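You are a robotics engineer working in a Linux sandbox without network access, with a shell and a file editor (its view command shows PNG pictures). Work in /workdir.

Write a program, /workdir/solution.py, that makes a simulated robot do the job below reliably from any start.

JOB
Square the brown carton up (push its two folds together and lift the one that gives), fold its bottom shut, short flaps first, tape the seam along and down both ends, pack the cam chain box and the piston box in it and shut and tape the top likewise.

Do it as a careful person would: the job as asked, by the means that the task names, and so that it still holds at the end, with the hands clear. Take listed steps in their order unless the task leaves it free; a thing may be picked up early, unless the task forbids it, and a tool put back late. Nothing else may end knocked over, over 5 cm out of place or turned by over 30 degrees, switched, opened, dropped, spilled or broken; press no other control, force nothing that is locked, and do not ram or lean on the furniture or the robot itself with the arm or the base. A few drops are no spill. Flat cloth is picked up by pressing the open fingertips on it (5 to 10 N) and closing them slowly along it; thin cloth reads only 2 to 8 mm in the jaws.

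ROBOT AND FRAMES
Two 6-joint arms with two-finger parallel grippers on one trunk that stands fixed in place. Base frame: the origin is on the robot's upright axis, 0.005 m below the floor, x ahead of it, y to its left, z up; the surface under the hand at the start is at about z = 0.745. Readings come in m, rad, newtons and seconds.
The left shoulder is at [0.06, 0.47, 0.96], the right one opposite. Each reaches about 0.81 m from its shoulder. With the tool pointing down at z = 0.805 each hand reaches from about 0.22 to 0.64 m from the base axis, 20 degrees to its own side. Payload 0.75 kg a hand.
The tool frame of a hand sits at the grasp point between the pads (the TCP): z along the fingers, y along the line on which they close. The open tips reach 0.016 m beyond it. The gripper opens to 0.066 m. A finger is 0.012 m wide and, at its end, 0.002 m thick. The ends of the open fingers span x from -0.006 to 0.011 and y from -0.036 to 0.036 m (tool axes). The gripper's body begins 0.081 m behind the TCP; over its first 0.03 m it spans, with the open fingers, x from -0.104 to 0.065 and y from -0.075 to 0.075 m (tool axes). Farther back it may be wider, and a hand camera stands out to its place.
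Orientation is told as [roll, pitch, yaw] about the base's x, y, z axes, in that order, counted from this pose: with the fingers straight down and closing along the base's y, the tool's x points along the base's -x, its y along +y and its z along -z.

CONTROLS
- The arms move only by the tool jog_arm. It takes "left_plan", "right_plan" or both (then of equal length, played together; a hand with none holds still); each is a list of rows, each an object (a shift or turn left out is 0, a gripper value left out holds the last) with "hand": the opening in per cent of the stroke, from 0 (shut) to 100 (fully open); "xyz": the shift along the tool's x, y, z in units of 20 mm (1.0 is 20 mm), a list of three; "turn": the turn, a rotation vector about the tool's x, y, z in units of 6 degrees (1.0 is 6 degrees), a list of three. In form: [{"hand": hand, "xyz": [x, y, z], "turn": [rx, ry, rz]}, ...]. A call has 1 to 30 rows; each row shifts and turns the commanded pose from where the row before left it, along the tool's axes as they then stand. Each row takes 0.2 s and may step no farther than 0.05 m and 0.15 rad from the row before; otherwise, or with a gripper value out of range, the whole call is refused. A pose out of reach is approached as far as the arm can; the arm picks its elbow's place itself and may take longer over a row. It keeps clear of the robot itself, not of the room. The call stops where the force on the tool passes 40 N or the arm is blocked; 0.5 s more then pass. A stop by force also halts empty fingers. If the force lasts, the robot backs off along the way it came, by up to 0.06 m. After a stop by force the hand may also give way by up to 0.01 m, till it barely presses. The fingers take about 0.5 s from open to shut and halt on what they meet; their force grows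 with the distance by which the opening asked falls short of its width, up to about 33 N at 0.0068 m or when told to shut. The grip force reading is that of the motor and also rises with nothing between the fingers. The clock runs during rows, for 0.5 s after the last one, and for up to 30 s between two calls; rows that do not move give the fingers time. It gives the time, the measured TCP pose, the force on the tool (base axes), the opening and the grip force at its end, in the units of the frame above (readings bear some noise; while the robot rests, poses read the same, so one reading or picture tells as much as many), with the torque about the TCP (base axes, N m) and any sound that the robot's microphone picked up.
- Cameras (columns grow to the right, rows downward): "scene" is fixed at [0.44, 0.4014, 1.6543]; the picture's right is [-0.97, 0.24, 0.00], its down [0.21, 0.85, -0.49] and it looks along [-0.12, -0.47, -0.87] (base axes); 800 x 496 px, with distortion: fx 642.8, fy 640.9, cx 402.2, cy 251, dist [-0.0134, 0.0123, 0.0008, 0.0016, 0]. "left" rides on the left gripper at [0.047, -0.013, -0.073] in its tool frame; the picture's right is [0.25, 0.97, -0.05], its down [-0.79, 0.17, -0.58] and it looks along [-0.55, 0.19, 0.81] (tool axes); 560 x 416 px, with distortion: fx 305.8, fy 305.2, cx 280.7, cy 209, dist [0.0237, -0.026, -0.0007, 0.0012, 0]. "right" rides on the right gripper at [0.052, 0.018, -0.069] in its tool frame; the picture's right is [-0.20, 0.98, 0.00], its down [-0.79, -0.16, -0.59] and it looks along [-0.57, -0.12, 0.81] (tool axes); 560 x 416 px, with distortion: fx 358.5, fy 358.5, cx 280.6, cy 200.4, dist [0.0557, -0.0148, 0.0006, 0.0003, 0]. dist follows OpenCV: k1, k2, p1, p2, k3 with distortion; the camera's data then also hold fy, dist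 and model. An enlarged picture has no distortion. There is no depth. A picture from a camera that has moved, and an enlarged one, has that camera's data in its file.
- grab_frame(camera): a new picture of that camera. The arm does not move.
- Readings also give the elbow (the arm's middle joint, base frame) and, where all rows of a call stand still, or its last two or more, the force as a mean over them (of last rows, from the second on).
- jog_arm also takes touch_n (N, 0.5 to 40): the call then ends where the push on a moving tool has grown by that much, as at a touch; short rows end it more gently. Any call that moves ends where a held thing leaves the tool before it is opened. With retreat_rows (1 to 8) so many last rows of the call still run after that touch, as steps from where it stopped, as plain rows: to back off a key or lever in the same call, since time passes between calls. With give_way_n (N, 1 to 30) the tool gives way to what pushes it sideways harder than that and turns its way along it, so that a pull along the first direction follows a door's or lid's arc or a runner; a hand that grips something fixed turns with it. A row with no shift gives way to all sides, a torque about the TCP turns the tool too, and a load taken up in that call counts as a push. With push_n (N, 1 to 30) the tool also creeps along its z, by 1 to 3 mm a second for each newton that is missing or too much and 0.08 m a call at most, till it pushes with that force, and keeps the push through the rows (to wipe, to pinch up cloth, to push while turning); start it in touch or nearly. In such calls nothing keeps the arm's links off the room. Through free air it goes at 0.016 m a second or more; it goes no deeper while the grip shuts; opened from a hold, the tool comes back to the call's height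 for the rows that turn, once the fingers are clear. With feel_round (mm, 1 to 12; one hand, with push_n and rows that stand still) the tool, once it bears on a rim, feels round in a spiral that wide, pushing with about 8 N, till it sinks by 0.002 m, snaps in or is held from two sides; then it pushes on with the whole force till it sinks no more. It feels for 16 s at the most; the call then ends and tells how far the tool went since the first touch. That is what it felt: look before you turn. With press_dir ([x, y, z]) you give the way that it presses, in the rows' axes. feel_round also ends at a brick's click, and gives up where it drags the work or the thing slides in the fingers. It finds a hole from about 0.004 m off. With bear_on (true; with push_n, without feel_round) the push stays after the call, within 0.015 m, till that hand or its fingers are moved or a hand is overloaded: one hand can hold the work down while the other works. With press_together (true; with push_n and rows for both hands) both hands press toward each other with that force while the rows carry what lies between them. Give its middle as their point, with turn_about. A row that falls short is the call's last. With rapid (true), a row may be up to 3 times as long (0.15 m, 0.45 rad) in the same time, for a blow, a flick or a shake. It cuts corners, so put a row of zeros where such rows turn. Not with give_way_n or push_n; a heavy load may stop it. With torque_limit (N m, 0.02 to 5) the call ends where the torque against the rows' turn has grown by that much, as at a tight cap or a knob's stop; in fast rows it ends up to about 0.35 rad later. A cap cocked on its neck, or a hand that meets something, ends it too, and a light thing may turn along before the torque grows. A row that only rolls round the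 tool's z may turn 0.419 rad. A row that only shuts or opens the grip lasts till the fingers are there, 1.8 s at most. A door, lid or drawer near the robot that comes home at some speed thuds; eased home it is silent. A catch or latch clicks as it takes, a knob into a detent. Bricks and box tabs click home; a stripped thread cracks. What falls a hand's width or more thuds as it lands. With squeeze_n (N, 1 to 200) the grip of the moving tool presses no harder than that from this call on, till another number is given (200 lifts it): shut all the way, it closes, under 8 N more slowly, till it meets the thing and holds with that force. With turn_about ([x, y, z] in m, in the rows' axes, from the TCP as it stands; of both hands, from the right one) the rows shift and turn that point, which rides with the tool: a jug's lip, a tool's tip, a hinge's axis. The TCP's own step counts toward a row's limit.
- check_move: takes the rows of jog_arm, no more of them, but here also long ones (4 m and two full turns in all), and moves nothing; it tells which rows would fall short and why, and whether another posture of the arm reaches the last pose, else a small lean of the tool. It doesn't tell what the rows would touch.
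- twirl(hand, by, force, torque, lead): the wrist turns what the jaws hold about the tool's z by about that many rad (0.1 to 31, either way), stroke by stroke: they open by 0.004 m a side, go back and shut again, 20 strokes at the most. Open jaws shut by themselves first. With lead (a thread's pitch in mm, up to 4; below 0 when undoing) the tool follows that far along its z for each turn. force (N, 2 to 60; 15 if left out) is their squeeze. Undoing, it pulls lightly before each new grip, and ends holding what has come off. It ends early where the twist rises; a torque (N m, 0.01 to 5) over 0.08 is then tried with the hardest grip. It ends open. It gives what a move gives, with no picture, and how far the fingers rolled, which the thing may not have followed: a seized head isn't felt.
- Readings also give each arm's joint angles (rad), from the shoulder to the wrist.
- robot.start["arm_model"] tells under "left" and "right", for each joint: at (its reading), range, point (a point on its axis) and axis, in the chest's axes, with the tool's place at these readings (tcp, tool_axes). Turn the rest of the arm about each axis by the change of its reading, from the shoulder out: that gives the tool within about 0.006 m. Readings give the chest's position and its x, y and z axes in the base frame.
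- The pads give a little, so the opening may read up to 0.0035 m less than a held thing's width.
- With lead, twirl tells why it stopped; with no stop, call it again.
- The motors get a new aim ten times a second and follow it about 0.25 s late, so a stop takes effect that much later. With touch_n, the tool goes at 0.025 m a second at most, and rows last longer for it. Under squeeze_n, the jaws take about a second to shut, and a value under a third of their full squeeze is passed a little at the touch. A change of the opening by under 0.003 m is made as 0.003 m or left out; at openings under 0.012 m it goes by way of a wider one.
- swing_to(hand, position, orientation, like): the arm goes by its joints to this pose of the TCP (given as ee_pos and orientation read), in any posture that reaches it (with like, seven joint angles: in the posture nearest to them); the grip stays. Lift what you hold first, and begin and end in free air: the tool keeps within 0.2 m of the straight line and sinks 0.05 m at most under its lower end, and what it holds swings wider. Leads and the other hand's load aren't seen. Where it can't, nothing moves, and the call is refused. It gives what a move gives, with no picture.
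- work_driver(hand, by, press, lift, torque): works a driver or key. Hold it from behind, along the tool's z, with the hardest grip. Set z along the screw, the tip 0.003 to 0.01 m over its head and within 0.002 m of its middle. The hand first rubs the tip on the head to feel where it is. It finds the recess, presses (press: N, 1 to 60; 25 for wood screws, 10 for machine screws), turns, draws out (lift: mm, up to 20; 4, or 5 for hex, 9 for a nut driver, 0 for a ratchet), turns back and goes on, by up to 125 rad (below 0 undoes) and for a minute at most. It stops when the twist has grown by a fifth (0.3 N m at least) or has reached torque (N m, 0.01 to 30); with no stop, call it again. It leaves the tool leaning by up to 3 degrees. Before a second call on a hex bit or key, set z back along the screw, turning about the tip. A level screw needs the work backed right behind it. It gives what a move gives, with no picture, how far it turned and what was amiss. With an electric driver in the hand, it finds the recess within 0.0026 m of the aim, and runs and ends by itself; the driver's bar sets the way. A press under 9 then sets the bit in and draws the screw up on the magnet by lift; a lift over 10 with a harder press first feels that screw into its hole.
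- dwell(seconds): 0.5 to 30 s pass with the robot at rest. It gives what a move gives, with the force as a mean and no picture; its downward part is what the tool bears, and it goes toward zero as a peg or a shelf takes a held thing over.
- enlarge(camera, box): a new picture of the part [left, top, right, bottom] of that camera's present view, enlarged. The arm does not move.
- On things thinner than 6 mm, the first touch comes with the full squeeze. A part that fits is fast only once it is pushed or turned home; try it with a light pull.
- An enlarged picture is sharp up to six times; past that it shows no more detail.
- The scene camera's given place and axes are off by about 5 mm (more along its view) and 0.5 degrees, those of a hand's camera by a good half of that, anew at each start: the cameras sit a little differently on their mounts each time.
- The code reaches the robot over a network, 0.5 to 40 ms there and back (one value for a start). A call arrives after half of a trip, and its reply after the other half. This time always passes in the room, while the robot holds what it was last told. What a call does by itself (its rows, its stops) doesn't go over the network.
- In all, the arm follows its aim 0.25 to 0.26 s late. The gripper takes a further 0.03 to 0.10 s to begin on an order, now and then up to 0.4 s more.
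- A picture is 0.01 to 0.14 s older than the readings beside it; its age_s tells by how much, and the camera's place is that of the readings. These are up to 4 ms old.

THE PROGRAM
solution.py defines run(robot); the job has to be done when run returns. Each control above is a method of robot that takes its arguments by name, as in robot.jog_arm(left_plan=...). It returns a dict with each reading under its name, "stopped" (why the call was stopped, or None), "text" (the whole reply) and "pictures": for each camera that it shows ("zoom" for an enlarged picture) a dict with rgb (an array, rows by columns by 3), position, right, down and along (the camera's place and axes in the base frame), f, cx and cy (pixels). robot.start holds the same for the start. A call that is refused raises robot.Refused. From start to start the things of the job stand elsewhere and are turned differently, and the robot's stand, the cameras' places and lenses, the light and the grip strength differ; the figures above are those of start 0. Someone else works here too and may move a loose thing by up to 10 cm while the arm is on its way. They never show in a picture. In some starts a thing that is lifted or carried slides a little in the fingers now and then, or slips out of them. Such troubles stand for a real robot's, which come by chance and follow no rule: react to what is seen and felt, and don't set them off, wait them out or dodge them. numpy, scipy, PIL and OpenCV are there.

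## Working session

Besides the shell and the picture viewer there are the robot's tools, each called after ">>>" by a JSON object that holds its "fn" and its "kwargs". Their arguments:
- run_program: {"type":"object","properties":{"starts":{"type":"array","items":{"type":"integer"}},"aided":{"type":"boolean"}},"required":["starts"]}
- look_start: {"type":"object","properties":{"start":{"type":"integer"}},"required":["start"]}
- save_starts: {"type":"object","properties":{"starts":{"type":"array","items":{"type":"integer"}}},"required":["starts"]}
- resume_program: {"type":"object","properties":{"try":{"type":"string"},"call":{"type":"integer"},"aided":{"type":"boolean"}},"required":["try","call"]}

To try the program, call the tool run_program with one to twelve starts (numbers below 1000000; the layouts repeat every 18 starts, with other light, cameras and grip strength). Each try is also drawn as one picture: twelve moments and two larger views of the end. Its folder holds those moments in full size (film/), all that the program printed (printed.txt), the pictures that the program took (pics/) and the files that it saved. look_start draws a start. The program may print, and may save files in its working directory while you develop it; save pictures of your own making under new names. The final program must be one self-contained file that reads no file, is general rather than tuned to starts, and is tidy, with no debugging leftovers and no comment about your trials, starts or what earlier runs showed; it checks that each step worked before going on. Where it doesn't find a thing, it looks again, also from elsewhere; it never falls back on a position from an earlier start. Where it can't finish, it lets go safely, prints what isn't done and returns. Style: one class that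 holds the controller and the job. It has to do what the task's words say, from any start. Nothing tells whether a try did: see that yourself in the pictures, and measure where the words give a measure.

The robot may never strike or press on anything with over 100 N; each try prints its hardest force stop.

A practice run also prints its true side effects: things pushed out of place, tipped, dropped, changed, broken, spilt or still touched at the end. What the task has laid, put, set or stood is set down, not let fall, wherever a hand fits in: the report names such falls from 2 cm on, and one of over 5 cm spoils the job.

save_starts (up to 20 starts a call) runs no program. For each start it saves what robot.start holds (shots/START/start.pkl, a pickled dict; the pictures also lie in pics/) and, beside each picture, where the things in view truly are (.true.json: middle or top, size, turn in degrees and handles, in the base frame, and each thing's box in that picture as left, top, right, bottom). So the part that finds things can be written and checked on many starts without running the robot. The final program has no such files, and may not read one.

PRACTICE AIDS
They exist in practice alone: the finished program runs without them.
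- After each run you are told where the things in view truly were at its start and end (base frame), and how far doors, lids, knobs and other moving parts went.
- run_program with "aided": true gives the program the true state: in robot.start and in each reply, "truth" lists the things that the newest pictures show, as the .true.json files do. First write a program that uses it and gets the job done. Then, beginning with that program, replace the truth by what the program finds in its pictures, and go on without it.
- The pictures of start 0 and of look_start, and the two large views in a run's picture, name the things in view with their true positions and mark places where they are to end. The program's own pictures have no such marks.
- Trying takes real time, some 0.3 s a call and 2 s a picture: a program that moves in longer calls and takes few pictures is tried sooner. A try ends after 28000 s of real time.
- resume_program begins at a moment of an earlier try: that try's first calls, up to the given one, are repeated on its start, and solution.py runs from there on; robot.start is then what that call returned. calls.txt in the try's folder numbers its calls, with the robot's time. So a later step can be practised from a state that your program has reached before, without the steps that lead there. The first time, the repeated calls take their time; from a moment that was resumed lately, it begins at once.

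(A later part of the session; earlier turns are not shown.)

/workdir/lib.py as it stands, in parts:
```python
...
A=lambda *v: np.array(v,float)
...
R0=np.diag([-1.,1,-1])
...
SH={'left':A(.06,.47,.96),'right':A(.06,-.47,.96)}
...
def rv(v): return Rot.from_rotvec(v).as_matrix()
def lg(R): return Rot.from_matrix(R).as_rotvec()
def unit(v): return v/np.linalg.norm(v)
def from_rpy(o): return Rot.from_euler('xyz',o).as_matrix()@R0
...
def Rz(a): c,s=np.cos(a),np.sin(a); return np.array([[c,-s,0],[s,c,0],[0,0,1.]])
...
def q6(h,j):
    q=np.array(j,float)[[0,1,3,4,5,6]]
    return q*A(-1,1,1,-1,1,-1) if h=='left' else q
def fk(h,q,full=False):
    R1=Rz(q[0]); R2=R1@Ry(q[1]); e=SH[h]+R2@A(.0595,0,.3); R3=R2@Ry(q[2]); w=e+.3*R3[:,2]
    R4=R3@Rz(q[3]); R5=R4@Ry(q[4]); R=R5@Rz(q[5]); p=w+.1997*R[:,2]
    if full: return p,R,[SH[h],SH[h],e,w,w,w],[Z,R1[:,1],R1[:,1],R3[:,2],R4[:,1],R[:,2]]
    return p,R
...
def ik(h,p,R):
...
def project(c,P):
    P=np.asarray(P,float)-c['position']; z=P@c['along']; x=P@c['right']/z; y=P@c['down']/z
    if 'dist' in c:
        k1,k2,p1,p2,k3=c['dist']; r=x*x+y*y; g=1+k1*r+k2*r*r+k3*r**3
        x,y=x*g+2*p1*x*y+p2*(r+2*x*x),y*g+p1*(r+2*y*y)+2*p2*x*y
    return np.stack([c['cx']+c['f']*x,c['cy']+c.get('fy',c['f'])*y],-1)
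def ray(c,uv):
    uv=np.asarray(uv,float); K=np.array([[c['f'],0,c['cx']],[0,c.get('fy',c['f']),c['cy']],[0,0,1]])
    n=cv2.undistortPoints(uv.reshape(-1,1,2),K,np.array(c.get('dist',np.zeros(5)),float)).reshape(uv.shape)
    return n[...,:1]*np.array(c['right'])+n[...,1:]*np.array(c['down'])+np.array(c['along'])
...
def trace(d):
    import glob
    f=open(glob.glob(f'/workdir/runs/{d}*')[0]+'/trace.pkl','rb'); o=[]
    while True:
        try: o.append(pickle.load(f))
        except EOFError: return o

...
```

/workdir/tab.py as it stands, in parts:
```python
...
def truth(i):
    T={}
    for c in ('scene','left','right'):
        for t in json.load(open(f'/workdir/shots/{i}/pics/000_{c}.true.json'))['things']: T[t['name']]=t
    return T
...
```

```bash
cd /workdir; cat > idf2.py <<'EOF'
from lib import *
def grav(h,q):
    p,R,pts,ax=fk(h,q,True); s,e,w=pts[0],pts[2],pts[3]
    ms=[(1,.8,s+(e-s)*.69),(2,.32,e+(w-e)*.35),(3,.41,e+(w-e)*.84),(4,.115,w+R[:,2]*.047),(5,.6,w+R@A(-.025,0,.11))]
    return np.array([sum(a@np.cross(c-o,-9.81*m*Z) for k,m,c in ms if k>=j) for j,(o,a) in enumerate(zip(pts,ax))])
if __name__=='__main__':
 for run in ('015_start14','015_start5','015_start12'):
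  T=trace(run)
  for h in SH:
    rows=[]; prev=None
    for cmd,r,kw in T:
        qm=q6(h,r[h+'_joint angles']); S=ik(h,*cmd[h])
        if not S: continue
        qc=min(S,key=lambda a:abs(a-qm).sum())
        if prev is not None and abs(qc-prev).max()>1e-4:
            q=min(ik(h,A(*r[h+'_ee_pos']),from_rpy(r[h+'_orientation'])),key=lambda a:abs(a-qm).sum())
            p,R,pts,ax=fk(h,q,True)
            J=np.array([np.r_[np.cross(a,pts[-1]-o),a] for o,a in zip(pts,ax)]).T
            rows.append((q-qc,qc-prev,grav(h,q),J.T@np.r_[r[h+'_wrist_force'],r[h+'_ft_torque']],q-qm))
        prev=qc
    e,dq,G,tau,dd=[np.array([r[i] for r in rows]) for i in range(5)]
    print(run,h,len(e),'ik-vs-joint',dd.mean(0)*1e3,dd.std(0)*1e3)
    for j in range(6):
        m=abs(dq[:,j])>.08
        M=np.c_[np.sign(dq[m,j]),G[m,j],np.ones(m.sum())]; x=np.linalg.lstsq(M,e[m,j],rcond=None)[0]
        M2=np.c_[tau[m,j],G[m,j],np.ones(m.sum())]; x2=np.linalg.lstsq(M2,e[m,j],rcond=None)[0]
        print('  j',j,'fric,grav,off',(x*1e3).round(1),'res',((e[m,j]-M@x).std()*1e3).round(1),'| tau',(x2*1e3).round(1),((e[m,j]-M2@x2).std()*1e3).round(1),'G',G[m,j].mean().round(2),G[m,j].std().round(2))
EOF
python3 idf2.py
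```

```text
015_start14 left 55 ik-vs-joint [ 0.0202  0.0762 -0.0374 -0.3688 -0.3113 -0.567 ] [0.9002 0.7451 1.0197 3.2525 1.3181 3.4527]
  j 0 fric,grav,off [-2.9  0.   0. ] res 2.0 | tau [ 6.9  0.  -0.3] 2.7 G 0.0 0.0
  j 1 fric,grav,off [-16.6   3.2   0.3] res 4.1 | tau [7.4 1.8 3.5] 2.9 G 4.97 2.08
  j 2 fric,grav,off [-9.5  1.9 -0.1] res 3.7 | tau [4.9 0.8 2.7] 3.6 G 3.44 0.43
  j 3 fric,grav,off [-2.9  2.2 -0.3] res 6.8 | tau [28.9  2.  -0.2] 6.8 G -0.05 0.36
  j 4 fric,grav,off [-5.2  7.1 -0. ] res 3.3 | tau [14.7  7.   0.2] 3.3 G 0.11 0.36
  j 5 fric,grav,off [-4.8 22.7  0.6] res 7.0 | tau [46.  23.7 -0.4] 7.9 G -0.03 0.09
015_start14 right 64 ik-vs-joint [-0.0603  0.1313 -0.1137 -0.3399 -0.2439  1.1138] [0.6539 0.7588 0.9192 1.3582 1.2393 1.3252]
  j 0 fric,grav,off [-3.6  0.  -0. ] res 1.6 | tau [11.   0.   0.5] 2.8 G 0.0 0.0
  j 1 fric,grav,off [-17.2   2.5   4.6] res 3.4 | tau [7.2 2.2 2.4] 2.4 G 5.06 1.84
  j 2 fric,grav,off [-8.6 -0.3  7.8] res 2.4 | tau [ 4.6 -0.7  8.3] 3.3 G 3.42 0.4
  j 3 fric,grav,off [-5.3 10.  -0.1] res 5.4 | tau [43.3  9.2 -0.5] 4.8 G 0.06 0.37
  j 4 fric,grav,off [-5.1  8.2  0.1] res 2.6 | tau [14.7  7.1  0.2] 2.6 G 0.09 0.26
  j 5 fric,grav,off [-5.4  2.7  0.4] res 3.9 | tau [37.   3.4  0.1] 5.9 G 0.03 0.08
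015_start5 left 56 ik-vs-joint [ 0.0828  0.0929 -0.2941 -0.0338 -0.072  -0.6505] [0.694  0.8193 1.0849 1.8312 1.4842 1.8622]
  j 0 fric,grav,off [-3.1  0.  -0.3] res 1.7 | tau [ 7.5  0.  -0.5] 2.4 G 0.0 0.0
  j 1 fric,grav,off [-16.8   2.9   2.6] res 3.1 | tau [7.2 2.4 2.4] 2.5 G 5.05 1.91
  j 2 fric,grav,off [-9.2  0.8  3.4] res 2.4 | tau [5.  0.4 3.5] 2.7 G 3.44 0.41
  j 3 fric,grav,off [-5.5 10.8  0.1] res 5.7 | tau [56.9  9.7  0.2] 5.2 G -0.11 0.37
  j 4 fric,grav,off [-5.1  5.5  0.4] res 2.9 | tau [15.1  4.8  0.4] 2.9 G 0.09 0.35
  j 5 fric,grav,off [-4.6 10.  -0.9] res 5.6 | tau [26.5 15.3 -0.1] 7.0 G -0.03 0.08
015_start5 right 63 ik-vs-joint [ 0.1778  0.1275 -0.1316 -3.9182 -0.3918  4.5146] [ 0.8006  0.7888  0.8758 29.374   1.2584 29.7026]
  j 0 fric,grav,off [-3.8  0.  -0.1] res 1.5 | tau [ 9.7  0.  -0.3] 2.5 G 0.0 0.0
  j 1 fric,grav,off [-18.1   2.4   5.6] res 3.5 | tau [7.3 1.9 3.2] 2.8 G 4.96 1.73
  j 2 fric,grav,off [-8.8  1.9  0.2] res 2.6 | tau [ 5.1  1.8 -0.6] 3.1 G 3.3 0.43
  j 3 fric,grav,off [-5.1  9.7  0.1] res 3.3 | tau [46.6  8.7  0.2] 3.5 G 0.13 0.39
  j 4 fric,grav,off [-4.6  5.7 -0.4] res 3.4 | tau [13.7  5.4 -0.4] 3.5 G 0.05 0.28
  j 5 fric,grav,off [-1.2  0.7  2.9] res 29.7 | tau [-87.4  -7.4   2.5] 29.3 G 0.02 0.07
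015_start12 left 52 ik-vs-joint [ 0.2201  0.2786 -0.161  -0.8238 -0.0533  0.0235] [0.6972 0.7843 1.0977 6.8667 1.5357 7.1271]
  j 0 fric,grav,off [-4.2  0.   0.3] res 1.7 | tau [10.9  0.   0.5] 2.7 G 0.0 0.0
  j 1 fric,grav,off [-19.3   3.6  -0.7] res 3.3 | tau [7.3 2.5 0.8] 2.9 G 4.9 1.82
  j 2 fric,grav,off [-9.   0.5  4.7] res 3.3 | tau [5.4 1.5 0.8] 4.2 G 3.55 0.36
  j 3 fric,grav,off [-6.8 12.3  2.7] res 8.6 | tau [41.7 11.3  3.3] 9.6 G -0.06 0.35
  j 4 fric,grav,off [-7.3  6.6  0.3] res 3.1 | tau [16.8  5.9  0.3] 3.4 G 0.12 0.36
  j 5 fric,grav,off [-3.8 26.9 -2.9] res 9.1 | tau [42.8 46.2 -2.1] 9.3 G -0.02 0.08
015_start12 right 65 ik-vs-joint [-0.0657  0.139  -0.3382  0.5622 -0.2539  0.2137] [0.8319 0.9569 1.0997 6.5033 1.293  6.635 ]
  j 0 fric,grav,off [-3.3  0.  -0.3] res 1.4 | tau [ 8.   0.  -0.1] 2.8 G 0.0 0.0
  j 1 fric,grav,off [-18.6   2.5   5.3] res 2.8 | tau [7.1 1.9 3.7] 3.3 G 5.05 1.49
  j 2 fric,grav,off [-9.9  3.6 -5.1] res 3.3 | tau [ 5.9  3.4 -5.4] 3.6 G 3.4 0.38
  j 3 fric,grav,off [-8.2 11.2  2.5] res 20.6 | tau [73.   8.6  2.7] 20.9 G 0.1 0.37
  j 4 fric,grav,off [-6.4  5.1  0. ] res 3.7 | tau [15.   4.9  0. ] 3.7 G 0.03 0.25
  j 5 fric,grav,off [ -7.3 -44.8  -0. ] res 19.4 | tau [-20.6 -41.1  -0.9] 20.6 G 0.03 0.07
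```

```bash
cd /workdir; cat > sfm.py <<'EOF'
from lib import *
import glob,sys,itertools
from scipy.optimize import least_squares
from scipy.sparse import lil_matrix
run=sys.argv[1]
F=sorted(glob.glob(f'runs/{run}/v*.pkl')); V=[pickle.load(open(f,'rb')) for f in F]; names=[f.split('_')[-1][:-4] for f in F]
sift=cv2.SIFT_create(contrastThreshold=.025); K=[]
for c,r in V:
    g=cv2.cvtColor(c['rgb'],cv2.COLOR_RGB2GRAY); k,d=sift.detectAndCompute(g,None)
    uv=np.array([p.pt for p in k]); Rc=np.column_stack([c['right'],c['down'],c['along']])
    n=ray(c,uv)@Rc; d=np.sqrt(d/d.sum(1,keepdims=True))
    K.append((n[:,:2]/n[:,2:],d.astype('f4'),Rc,A(*c['position'])))
par={}
def find(a):
    while par.setdefault(a,a)!=a: a=par[a]
    return a
bf=cv2.BFMatcher(); npair=0
for i,j in itertools.combinations(range(len(V)),2):
    m=[a for a,b in bf.knnMatch(K[i][1],K[j][1],k=2) if a.distance<.72*b.distance]
    if len(m)<14: continue
    I=np.array([(a.queryIdx,a.trainIdx) for a in m]); a=K[i][0][I[:,0]]; b=K[j][0][I[:,1]]
    da=np.c_[a,np.ones(len(a))]@K[i][2].T; db=np.c_[b,np.ones(len(b))]@K[j][2].T
    n=np.cross(da,db); t=K[j][3]-K[i][3]; nn=(n*n).sum(1)
    sa=(np.cross(t,db)*n).sum(1)/nn; sb=(np.cross(t,da)*n).sum(1)/nn
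    ok=(abs(n@t)/np.sqrt(nn)<.07)&(sa>.1)&(sb>.1)&(sa<2)
    if ok.sum()<14: continue
    I,a,b=I[ok],a[ok],b[ok]
    E,inl=cv2.findEssentialMat(a,b,np.eye(3),cv2.RANSAC,.999,.003)
    if inl is None or inl.sum()<14: continue
    npair+=1
    for p,q in I[inl.ravel()>0]: par[find((i,p))]=find((j,q))
tr={}
for a in list(par): tr.setdefault(find(a),[]).append(a)
tr=[t for t in tr.values() if len(t)>=3 and len({i for i,_ in t})==len(t)]
P=[];obs=[]
for t in tr:
    M=np.zeros((3,3));b=np.zeros(3)
    for i,p in t:
        d=unit(K[i][2]@np.r_[K[i][0][p],1]); Q=np.eye(3)-np.outer(d,d); M+=Q; b+=Q@K[i][3]
    if np.linalg.eigvalsh(M)[0]<.02: continue
    obs+=[(i,len(P),*K[i][0][p]) for i,p in t]; P.append(np.linalg.solve(M,b))
obs=np.array(obs); P=np.array(P); print(npair,len(P),len(obs))
R=np.array([k[2] for k in K]); C=np.array([k[3] for k in K]); R00=R.copy(); C00=C.copy(); n=len(V)
import scipy.sparse as sp, scipy.sparse.linalg as sl
def skew(v):
    S=np.zeros(v.shape+(3,)); S[...,0,1]=-v[...,2];S[...,0,2]=v[...,1];S[...,1,2]=-v[...,0]; return S-np.swapaxes(S,-1,-2)
ci=obs[:,0].astype(int); pi=obs[:,1].astype(int)
for it in range(40):
    sc=max(.001,.05*.75**it)
    d=P[pi]-C[ci]; L=np.einsum('nji,nj->ni',R[ci],d); z=np.maximum(L[:,2],.05); e=L[:,:2]/z[:,None]-obs[:,2:]
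    w=1/sc/np.sqrt(1+(e*e).sum(1)/sc**2/2)
    Jl=np.zeros((len(e),2,3)); Jl[:,0,0]=Jl[:,1,1]=1/z; Jl[:,:,2]=-L[:,:2]/z[:,None]**2
    Jp=Jl@np.swapaxes(R[ci],1,2)*w[:,None,None]; Jc=np.concatenate([-Jp,Jp@skew(d)],2)
    rows=np.arange(2*len(e)).reshape(-1,2,1)
    J=sp.coo_matrix((np.concatenate([Jc,Jp],2).ravel(),(np.broadcast_to(rows,(len(e),2,9)).ravel(),np.broadcast_to(np.c_[ci[:,None]*6+np.arange(6),6*n+pi[:,None]*3+np.arange(3)][:,None],(len(e),2,9)).ravel())),shape=(2*len(e),6*n+3*len(P))).tocsr()
    pw=np.r_[np.tile([1/.01]*3+[1/.05]*3,n),np.ones(3*len(P))*3]**2
    x=np.r_[np.c_[C-C00,lg(R@np.swapaxes(R00,1,2))].ravel(),np.zeros(3*len(P))]
    H=(J.T@J+sp.diags(pw)).tocsc(); dx=-sl.spsolve(H,J.T@(e*w[:,None]).ravel()+pw*x)
    u=dx[:6*n].reshape(n,6); C+=u[:,:3]; R=rv(u[:,3:])@R; P+=dx[6*n:].reshape(-1,3)
en=np.linalg.norm(e,axis=1); print('median px',np.median(en)*330,(en<.004).mean())
cnt=np.bincount(ci[en<.004],minlength=n)
pickle.dump(dict(names=names,R=R,C=C,R0=R00,C0=C00,cnt=cnt,P=P,obs=obs[en<.004],rd=[v[1] for v in V]),open(f'runs/{run}/sfm.pk','wb'))
if len(sys.argv)>2:
  for i in range(n): print(names[i],cnt[i],((C[i]-C00[i])*1e3).round(1),(lg(R[i]@R00[i].T)/D).round(2),(lg(R00[i].T@R[i])/D).round(2))
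EOF
time python3 sfm.py 015_start14 1; python3 sfm.py 015_start5 & python3 sfm.py 015_start12; wait
```

```text
2167 946 6882
median px 0.2735578891549107 0.8852077884335949
left 109 [ 4.2 -0.9 -4.8] [0.35 0.68 0.54] [ 0.36  0.78 -0.38]
left 76 [ 3.1 -2.8  2.4] [-0.23  0.48  1.01] [ 0.11  0.44 -1.06]
left 142 [ 3.7 -1.8  3.1] [-0.02  1.1   0.6 ] [ 0.68  0.95 -0.44]
left 89 [ 1.8 -1.5  2.2] [-0.32  1.07  0.92] [ 0.95  0.98 -0.49]
left 100 [ 1.9 -3.6 -1.3] [ 0.03  1.28 -0.24] [-0.24  1.17  0.51]
left 54 [ 2.5 -1.5  1.2] [-0.53  1.22 -0.68] [-0.72  1.14 -0.65]
left 138 [ 3.6 -0.6 -0.8] [-0.91  1.38 -0.46] [-0.51  1.4  -0.85]
left 142 [ 4.5 -2.3  3.1] [-0.47  1.2  -0.15] [-0.89  0.72 -0.6 ]
left 115 [ 3.6 -0.1  2.2] [-0.7   1.84  0.37] [-0.86  1.33 -1.22]
left 97 [ 1.3  0.2 -0.8] [-0.65  1.49 -0.22] [-0.44  1.53 -0.37]
left 148 [ 4.5 -5.   0.4] [-0.59  1.21 -0.07] [-0.73  1.1  -0.28]
left 112 [ 1.3 -4.8 -0.4] [-0.18  0.69  0.23] [-0.63  0.36 -0.18]
left 88 [ 2.7 -1.9 -1.2] [-0.23  1.54  0.29] [-0.79  1.33 -0.33]
left 61 [ 3.1 -2.6 -1.1] [0.06 1.79 0.64] [-0.37  1.85 -0.2 ]
left 112 [ 5.6 -0.7  0.5] [0.4  1.64 0.8 ] [-0.3   1.76 -0.57]
left 120 [ 4.8 -0.2  2.4] [0.64 1.78 0.63] [-0.36  1.76 -0.86]
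left 81 [ 4.2 -2.2  1.5] [ 0.49  1.41 -0.3 ] [-0.66  1.27 -0.51]
left 94 [ 2.5 -1.5  3.1] [-0.06  1.76  0.53] [-0.25  1.34 -1.23]
left 118 [ 6.  -2.4  1.3] [ 0.14  1.23 -0.56] [-0.92  0.81 -0.57]
left 132 [ 8.7 -1.3  2.6] [-0.02  1.74  0.46] [-0.07  1.2  -1.35]
left 137 [7.9 0.5 5.8] [0.02 1.22 1.36] [ 0.05  1.32 -1.26]
left 143 [4.9 1.4 2.5] [0.58 0.76 1.14] [-0.02  1.31 -0.7 ]
left 140 [ 7.5 -2.5  1.3] [-0.05  0.39  0.76] [ 0.09  0.41 -0.74]
left 162 [ 6.8 -2.1  1.8] [-0.58  0.16  0.72] [-0.3   0.24 -0.86]
left 47 [ 6.4 -3.3  0.6] [-0.82  0.24  0.49] [-0.46  0.58 -0.65]
left 84 [ 8.  -2.3 -0.1] [-1.03  0.6   0.27] [-0.65  0.45 -0.93]
left 53 [ 7.  -3.5  3.2] [-0.94  0.05  0.16] [-0.54  0.62 -0.49]
left 64 [ 3.5 -1.3 -0.4] [-1.06  0.27  0.06] [-0.3   0.83 -0.65]
left 112 [ 5.1  2.  -1.6] [ 0.26  1.91 -0.22] [ 0.77  1.7  -0.56]
left 98 [ 2.8 -4.5 -2.5] [-0.96  0.49 -0.72] [-0.94  0.84 -0.3 ]
left 63 [ 4.8 -3.8  2.4] [-0.64  0.04 -0.27] [-0.6   0.14 -0.31]
left 57 [-0.5 -4.4  6.3] [-0.82  0.83  0.37] [-0.15 -0.32 -1.17]
left 53 [ 4.8 -3.6 -0.1] [-0.68  0.14 -0.69] [-0.82  0.53  0.02]
left 93 [ 3.1 -0.3  1.6] [0.56 0.97 0.09] [ 0.14  1.04 -0.39]
left 126 [ 3.5 -0.5  2.7] [-0.28  1.32 -0.15] [-0.11  1.28 -0.43]
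left 87 [ 4.3 -1.6  3.3] [-0.1   0.17  0.4 ] [ 0.15  0.1  -0.4 ]
right 75 [-8.  -1.7 -9.8] [-2.87 -0.75  2.35] [-0.01 -1.08 -3.63]
right 50 [-10.4  -3.5  -8.8] [-2.69 -1.57  2.04] [ 0.07 -1.34 -3.47]
right 111 [ -6.9   3.7 -10.5] [-2.47 -0.63  1.9 ] [-0.18 -1.75 -2.65]
right 114 [-1.4  1.6 -9.8] [-2.44  0.26  1.01] [-0.98 -1.64 -1.84]
right 73 [-1.1  2.6 -7.7] [-3.18 -1.46  1.13] [-2.34  1.8  -2.19]
right 84 [-3.9 -1.2 -6.9] [-1.73 -2.01  1.87] [-1.06  1.99 -2.33]
right 64 [ 0.2 -2.5 -4. ] [-0.35 -2.34  1.78] [-1.59  1.57 -1.93]
right 51 [-5.1 -0.3 -0.9] [-1.4  -1.46  2.94] [-0.95  1.84 -2.91]
right 100 [-4.4  1.5 -7. ] [-2.11 -3.32  2.16] [-0.84  2.51 -3.62]
right 47 [-1.4 -7.8 -7.6] [-2.47 -1.53  2.19] [ 1.08  0.32 -3.46]
right 85 [ 1.1 -2.8  7.2] [-0.47 -1.71  1.56] [-0.04 -1.24 -2.01]
right 69 [-5.2  0.8  9. ] [-0.51 -0.94  2.63] [-1.26 -1.79 -1.81]
right 80 [-7.3  1.3  5.9] [-1.13 -1.56  2.51] [-0.58 -2.03 -2.35]
right 75 [-7.4  5.6  8.5] [-0.68 -1.42  2.01] [ 1.49 -1.57 -1.37]
right 79 [-11.2   9.    6.8] [-0.93 -2.29  1.87] [ 2.67  1.02 -1.19]
right 43 [-8.7 11.9  3.9] [-1.09 -2.05  2.92] [ 2.54  1.67 -2.15]
right 99 [-6.4  5.8  2.7] [-1.51 -3.24  1.53] [ 1.67  2.91 -1.96]
right 64 [-3.5  4.2  7.5] [-0.61 -3.12  1.59] [ 1.57  2.54 -1.93]
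right 24 [-3.8  9.3  2. ] [-1.91 -1.36  2.88] [-0.05 -0.82 -3.62]
right 11 [-7.1 -3.7 -8. ] [-1.27 -2.12  2.37] [-2.48 -1.26 -1.99]
right 85 [-1.6  1.3 -7.2] [-1.75 -2.01  0.83] [-2.37  0.4  -1.42]
right 55 [-0.4  3.7 -4.3] [-2.37 -2.15  0.88] [-1.22  2.87 -1.15]
right 53 [0.3 5.3 1.1] [-2.38 -2.78  0.76] [-0.27  3.21 -1.9 ]
right 117 [-4.1  5.4  2.8] [-0.57 -2.62  1.58] [ 0.41  2.9  -1.04]
right 58 [-8.   2.7 -2.7] [-0.53 -2.22  3.46] [ 0.02  3.57 -2.1 ]
right 18 [-10.9  -0.7  -9. ] [-1.32 -1.09  3.88] [ 3.22  0.76 -2.65]
right 61 [-7.7  4.7  7.9] [-0.81 -2.15  2.9 ] [ 1.76 -1.4  -2.94]
right 106 [-3.2  2.   9.1] [-1.52 -2.79  0.56] [ 2.55  1.09 -1.64]
right 101 [-1.8  2.   8.5] [-2.33 -3.1   0.45] [ 2.14  1.47 -2.92]
right 53 [-0.5 -0.1  6.8] [-2.38 -1.88  1.3 ] [ 2.41  0.98 -2.03]
right 65 [-2.2 -0.4 -3.7] [-1.05 -1.73  3.02] [-1.99  2.38 -1.89]
right 32 [-7.6  4.6 -7.7] [-2.34 -1.38  2.44] [-0.87  0.32 -3.53]
right 48 [ 0.2  8.  -8.1] [-3.22 -0.29  1.94] [-3.17 -0.29 -2.02]
right 21 [-5.3  4.4 -3.8] [-1.82 -1.88  2.  ] [-1.01  1.72 -2.63]
right 37 [ 1.9  1.5 -4. ] [-4.31 -0.25  2.35] [-1.37  3.74 -2.88]
scene 137 [ -1.1 -10.6  -1.3] [ 0.64  0.93 -0.39] [ 0.21 -0.65  0.98]
2110 1089 7631
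median px 0.2774136548439887 0.8865155287642511
2337 1217 9751
median px 0.321217701690261 0.8729361091170137
real	0m39.801s
user	0m46.506s
sys	0m1.235s
```

```bash
cd /workdir; cat > fit.py <<'EOF'
from lib import *
from idf2 import grav
import sys
def skew(v): return np.array([[0,-v[2],v[1]],[v[2],0,-v[0]],[-v[1],v[0],0]])
def load(run):
    S=pickle.load(open(f'runs/{run}/sfm.pk','rb')); T=trace(run); out=[]
    for i,h in enumerate(S['names']):
        if h=='scene' or S['cnt'][i]<35: continue
        r=S['rd'][i]; qm=q6(h,r[h+'_joint angles']); q=min(ik(h,A(*r[h+'_ee_pos']),from_rpy(r[h+'_orientation'])),key=lambda a:abs(a-qm).sum())
        k=[j for j,t in enumerate(T) if t[1]['time_s']==r['time_s']][0]; dq=qm-q6(h,T[k-1][1][h+'_joint angles'])
        p,R,pts,ax=fk(h,q,True); C=S['C0'][i]
        J=np.array([np.r_[np.cross(a,C-o),a] for o,a in zip(pts,ax)]).T
        o=S['obs'][S['obs'][:,0]==i]; d=S['P'][o[:,1].astype(int)]-S['C'][i]; L=d@S['R'][i]
        H=np.zeros((6,6))
        for l,dd in zip(L,d):
            Jp=np.array([[1,0,-l[0]/l[2]],[0,1,-l[1]/l[2]]])/l[2]@S['R'][i].T/.002; Jc=np.c_[-Jp,Jp@skew(dd)]; H+=Jc.T@Jc
        W=np.linalg.cholesky(np.linalg.inv(np.linalg.inv(H)+np.diag([.0003]*3+[.001]*3)**2)).T
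        out.append(dict(h=h,q=q,dq=dq,G=grav(h,q),J=J,R=R,C=C,pts=pts,e=np.r_[S['C'][i]-C,lg(S['R'][i]@S['R0'][i].T)],W=W))
    return out
def blk(R): return np.kron(np.eye(2),R)
FE={'off':(lambda s:s['J'],.03),'mount':(lambda s:blk(s['R']),A(.003,.003,.003,.005,.005,.005)),
 'flex':(lambda s:s['J']*s['G'],.03),'play':(lambda s:s['J']*np.tanh(s['G']/G0),.02),'dir':(lambda s:s['J']*np.tanh(s['dq']/.02),.02),
 'gain':(lambda s:s['J']*s['q'],.02),'sin':(lambda s:np.c_[s['J']*np.sin(s['q']),s['J']*np.cos(s['q'])],.01),'sin2':(lambda s:np.c_[s['J']*np.sin(2*s['q']),s['J']*np.cos(2*s['q'])],.01),
 'base':(lambda s:np.block([[np.eye(3),-skew(s['C']-SH[s['h']])],[np.zeros((3,3)),np.eye(3)]]),.005)}
G0=.03
def fit(S,keys,show=False):
    M=[];y=[]
    for s in S:
        g=np.block([[np.eye(3),-skew(s['C']-A(.3,0,1)),(s['C']-A(.3,0,1))[:,None]],[np.zeros((3,3)),np.eye(3),np.zeros((3,1))]])
        f=np.hstack([FE[k][0](s)*FE[k][1] for k in keys]); M.append(np.hstack([g,f*(s['h']=='left'),f*(s['h']=='right')])); y.append(s['e'])
    Mw=np.vstack([s['W']@m for s,m in zip(S,M)]); yw=np.hstack([s['W']@e for s,e in zip(S,y)])
    x=np.linalg.solve(Mw.T@Mw+np.eye(Mw.shape[1]),Mw.T@yw); res=np.array(y)-np.array(M)@x
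    print(keys,'chi',round(np.sqrt(((Mw@x-yw)**2).mean()),2),'res mm',(res[:,:3].std()*1e3).round(2),'mrad',(res[:,3:].std()*1e3).round(2))
    if show:
        i=7; print(' gauge',x[:7]*1e3)
        for h in SH:
            for k in keys:
                n=FE[k][0](S[0]).shape[1]; print('  ',h,k,(x[i:i+n]*FE[k][1]*1e3).round(1)); i+=n
    return res
if __name__=='__main__':
  for run in ('015_start14','015_start5','015_start12'):
    S=load(run); print(run,len(S))
    b=['off','mount']; fit(S,b)
    for k in FE:
        if k not in b: fit(S,b+[k])
    fit(S,b+['flex','play','dir'],True)
EOF
python3 fit.py
```

```text
015_start14 66
['off', 'mount'] chi 3.02 res mm 1.47 mrad 4.48
['off', 'mount', 'flex'] chi 2.89 res mm 1.43 mrad 4.31
['off', 'mount', 'play'] chi 2.85 res mm 1.42 mrad 4.22
['off', 'mount', 'dir'] chi 2.24 res mm 1.31 mrad 2.98
['off', 'mount', 'gain'] chi 2.86 res mm 1.43 mrad 4.17
['off', 'mount', 'sin'] chi 2.78 res mm 1.42 mrad 4.0
['off', 'mount', 'sin2'] chi 2.81 res mm 1.44 mrad 4.13
['off', 'mount', 'base'] chi 2.89 res mm 1.41 mrad 4.35
['off', 'mount', 'flex', 'play', 'dir'] chi 2.12 res mm 1.3 mrad 2.89
 gauge [ 1.3363 -2.5744 -1.8469  6.6191 11.9335 -8.5562 -1.709 ]
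   left off [  5.   -0.7  -4.3  -5.3  -4.7 -15.1]
   left mount [ 1.4  1.2 -2.6 -6.9 -2.1 -0.5]
   left flex [  0.    0.2   0.9  -4.1  -1.9 -24.7]
   left play [ 0.  -0.3 -1.9  0.2  1.1  2.6]
   left dir [-1.3 -1.7 -1.8 -3.7 -1.8 -2.5]
   right off [ 17.3  -0.2  -6.4 -52.6  -4.3 -26.1]
   right mount [ 4.4  1.3  1.2  1.3  0.9 -1. ]
   right flex [ 0.  -0.1  1.4 -1.9 -3.2  0.7]
   right play [ 0.  -0.1 -2.9  2.6  2.2  0.8]
   right dir [-2.7 -0.8 -1.4 -3.  -1.7 -3.7]
015_start5 69
['off', 'mount'] chi 3.04 res mm 1.52 mrad 4.76
['off', 'mount', 'flex'] chi 2.73 res mm 1.4 mrad 4.1
['off', 'mount', 'play'] chi 2.8 res mm 1.4 mrad 4.34
['off', 'mount', 'dir'] chi 2.43 res mm 1.41 mrad 3.85
['off', 'mount', 'gain'] chi 2.87 res mm 1.47 mrad 4.44
['off', 'mount', 'sin'] chi 2.73 res mm 1.43 mrad 4.24
['off', 'mount', 'sin2'] chi 2.79 res mm 1.43 mrad 4.28
['off', 'mount', 'base'] chi 2.78 res mm 1.41 mrad 4.27
['off', 'mount', 'flex', 'play', 'dir'] chi 2.13 res mm 1.29 mrad 3.16
 gauge [ 1.4015  1.203  -3.2607 12.4485 -4.2521 -6.8148 -3.0771]
   left off [ 14.   -2.8  -2.6 -39.8   7.2 -35.7]
   left mount [-1.5  2.7  0.3  0.7 -1.7 -1.4]
   left flex [  0.    0.2   0.6  -6.4  -5.  -13.9]
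   left play [ 0.  -1.2 -1.2 -0.3  0.1  0.7]
   left dir [-1.2 -0.9 -1.3 -3.6 -2.2 -1.8]
   right off [  8.4  -5.   -5.2 -33.   14.1  -4. ]
   right mount [ 2.2 -1.1 -5.4  0.7  4.3 -0.2]
   right flex [ 0.  -0.1  1.7 11.   7.7 33.4]
   right play [ 0.  -2.2 -2.3 -0.4 -0.7 -2.4]
   right dir [-0.8 -1.2 -1.1 -3.5 -2.2 -2.2]
015_start12 72
['off', 'mount'] chi 1.86 res mm 1.13 mrad 2.33
['off', 'mount', 'flex'] chi 1.65 res mm 1.09 mrad 2.07
['off', 'mount', 'play'] chi 1.73 res mm 1.09 mrad 2.07
['off', 'mount', 'dir'] chi 1.79 res mm 1.13 mrad 2.28
['off', 'mount', 'gain'] chi 1.74 res mm 1.1 mrad 2.39
['off', 'mount', 'sin'] chi 1.67 res mm 1.06 mrad 2.35
['off', 'mount', 'sin2'] chi 1.63 res mm 1.04 mrad 2.29
['off', 'mount', 'base'] chi 1.44 res mm 0.97 mrad 1.99
['off', 'mount', 'flex', 'play', 'dir'] chi 1.6 res mm 1.1 mrad 1.98
 gauge [1.4345 2.8655 6.0009 9.0955 3.0557 0.6405 7.9724]
   left off [-12.1  15.6  -1.5  26.2   8.8 -36.2]
   left mount [-2.5  5.3  2.2 -3.2 -4.8 -1.6]
   left flex [ 0.  -0.3 -0.7 -4.5  0.7  3.9]
   left play [ 0.   6.9 -0.7  0.9 -0.6 -0.7]
   left dir [-0.4 -0.  -0.1 -1.1 -0.6 -0.1]
   right off [ 14.9  11.3   0.3 -60.2  14.5 -13.8]
   right mount [ 3.  -4.4 -2.   0.2 -1.3  0.3]
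   right flex [ 0.  -0.3  0.4  7.1  5.5  8.1]
   right play [ 0.   5.   0.1  0.2 -0.6  0.1]
   right dir [ 0.  -0.3  0.1 -0.3  0.5 -0.4]
```

```bash
cd /workdir
python3 -c "
from fit import *
for run in ('015_start14','015_start5','015_start12'):
    fit(load(run),['off','mount','dir'],True)
"; cat tab.py; python3 - <<'EOF'
import sys; sys.path.insert(0,'/workdir')
from lib import *
from tab import truth
for i in range(18):
    T=truth(i); g=lambda n:next((t for k,t in T.items() if k.endswith(n)),None)
    C=g(' carton'); 
    if C is None: print(i,None); continue
    R=Rz(C['yaw']*D); o=A(*C['centre'])
    s=f"{i:2d} C={o[:2]} yaw {C['yaw']:.0f} |"
    for n in ('chain box','piston box','gun','leaflet'):
        t=g(n)
        s+=f" {n[:4]} "+(f"{((A(*t['centre'])-o)@R*1e3)[:2].round(0)} {t['yaw']-C['yaw']:.0f}" if t else 'None')
    print(s)
EOF
```

```text
['off', 'mount', 'dir'] chi 2.24 res mm 1.31 mrad 2.98
 gauge [ 1.078  -2.7817 -1.8263  6.525  12.3142 -8.8477 -2.1423]
   left off [  5.8  -0.   -3.2  -5.1  -4.7 -14.7]
   left mount [ 1.5  1.2 -2.6 -7.  -2.  -0.3]
   left dir [-1.1 -1.5 -1.9 -4.  -1.8 -2.4]
   right off [ 17.4   0.1  -4.9 -52.5  -4.4 -25.4]
   right mount [ 4.3  1.3  1.3  1.5  0.2 -1. ]
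   right dir [-2.4 -0.7 -1.2 -3.6 -1.7 -4.2]
['off', 'mount', 'dir'] chi 2.43 res mm 1.41 mrad 3.85
 gauge [ 0.8036 -0.514  -3.56   11.0687 -2.6451 -9.0386 -3.9741]
   left off [ 17.7  -5.8  -0.6 -39.5   7.2 -33.8]
   left mount [-1.   2.5 -0.4 -0.  -0.6 -1.3]
   left dir [-1.3 -0.7 -1.5 -3.6 -2.  -2.3]
   right off [ 10.6  -4.4  -5.6 -32.6  14.3  -3.1]
   right mount [ 2.1 -1.3 -4.4  1.4  3.  -0.1]
   right dir [-1.  -1.5 -1.1 -3.6 -2.2 -3.2]
['off', 'mount', 'dir'] chi 1.79 res mm 1.13 mrad 2.28
 gauge [ 1.5744  1.69    5.3078  8.0818  5.2142 -0.5972  6.2635]
   left off [-10.   19.   -4.   27.3   8.8 -34.9]
   left mount [-1.7  5.   1.  -3.4 -4.2 -1.6]
   left dir [-0.2 -0.   0.1 -1.1 -0.1 -0.1]
   right off [ 16.4  15.4  -0.3 -60.1  14.5 -13.2]
   right mount [ 3.1 -4.5 -2.   0.7 -2.   0.3]
   right dir [ 0.  -0.8  0.1 -0.5  0.4 -0.9]
import json,pickle,sys
def truth(i):
    T={}
    for c in ('scene','left','right'):
        for t in json.load(open(f'/workdir/shots/{i}/pics/000_{c}.true.json'))['things']: T[t['name']]=t
    return T
if __name__=='__main__':
  for i in map(int,sys.argv[1:]):
    T=truth(i)
    s=pickle.load(open(f'shots/{i}/start.pkl','rb'))
    def f(n):
        for k,t in T.items():
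            if k.endswith(n): return f"{k[:6]} {t.get('centre',t.get('top'))} {t['yaw']}".replace(', ',',')
    print(i,i%18,f('inside'),f('tape gun'),f('chain box'),f('piston box'),s['pictures']['scene']['position'].round(2))
 0 C=[ 0.364 -0.133] yaw -97 | chai [-279.  -44.] 3 pist [-287.   93.] 183 gun [371.  76.] 122 leaf [ 49. 314.] -22
 1 C=[ 0.497 -0.258] yaw -125 | chai [-225. -306.] 216 pist [-248. -126.] 275 gun None leaf None
2 None
 3 C=[ 0.43  -0.106] yaw -80 | chai [-294.  -11.] 6 pist [-304.  200.] -36 gun [402. -59.] 95 leaf None
 4 C=[ 0.372 -0.147] yaw -98 | chai [-362.  -38.] 222 pist [-331.  104.] 176 gun None leaf None
 5 C=[ 0.422 -0.101] yaw -87 | chai [-251.  -84.] 92 pist [-244.   70.] -21 gun [423.  51.] 78 leaf [ 21. 361.] -8
 6 C=[ 0.392 -0.082] yaw -64 | chai [-314.   27.] -27 pist [-272.  118.] 178 gun None leaf None
 7 C=[ 0.41  -0.241] yaw -112 | chai [-184. -116.] 241 pist [-226.  -21.] 96 gun [468.  86.] 97 leaf [ 37. 343.] -6
 8 C=[ 0.419 -0.091] yaw -81 | chai [-319.  -10.] 15 pist [-253.   80.] 206 gun None leaf None
 9 C=[ 0.443 -0.109] yaw -85 | chai [-261.  -69.] 238 pist [-328.   18.] 16 gun None leaf None
10 None
11 C=[ 0.381 -0.018] yaw -85 | chai [-320.  -98.] -44 pist [-290.   14.] 210 gun None leaf None
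12 C=[ 0.467 -0.086] yaw -106 | chai [-267. -168.] 142 pist [-313.  -21.] 236 gun [362. 140.] 106 leaf [-167.  275.] 4
13 C=[ 0.37 -0.1 ] yaw -62 | chai [-227.   72.] -114 pist [-200.  188.] 234 gun None leaf None
14 C=[ 0.39 -0.14] yaw -87 | chai [-339.   -2.] -15 pist [-359.  108.] 55 gun [365.  29.] 73 leaf None
15 C=[ 0.433 -0.11 ] yaw -84 | chai [-331.   48.] 98 pist [-252.  165.] 234 gun None leaf None
16 C=[ 0.411 -0.143] yaw -78 | chai [-279.    0.] 181 pist [-355.  155.] 100 gun [368. -22.] 54 leaf None
17 C=[ 0.446 -0.138] yaw -94 | chai [-214.   24.] 2 pist [-240.  132.] 214 gun [434. -17.] 100 leaf None
```

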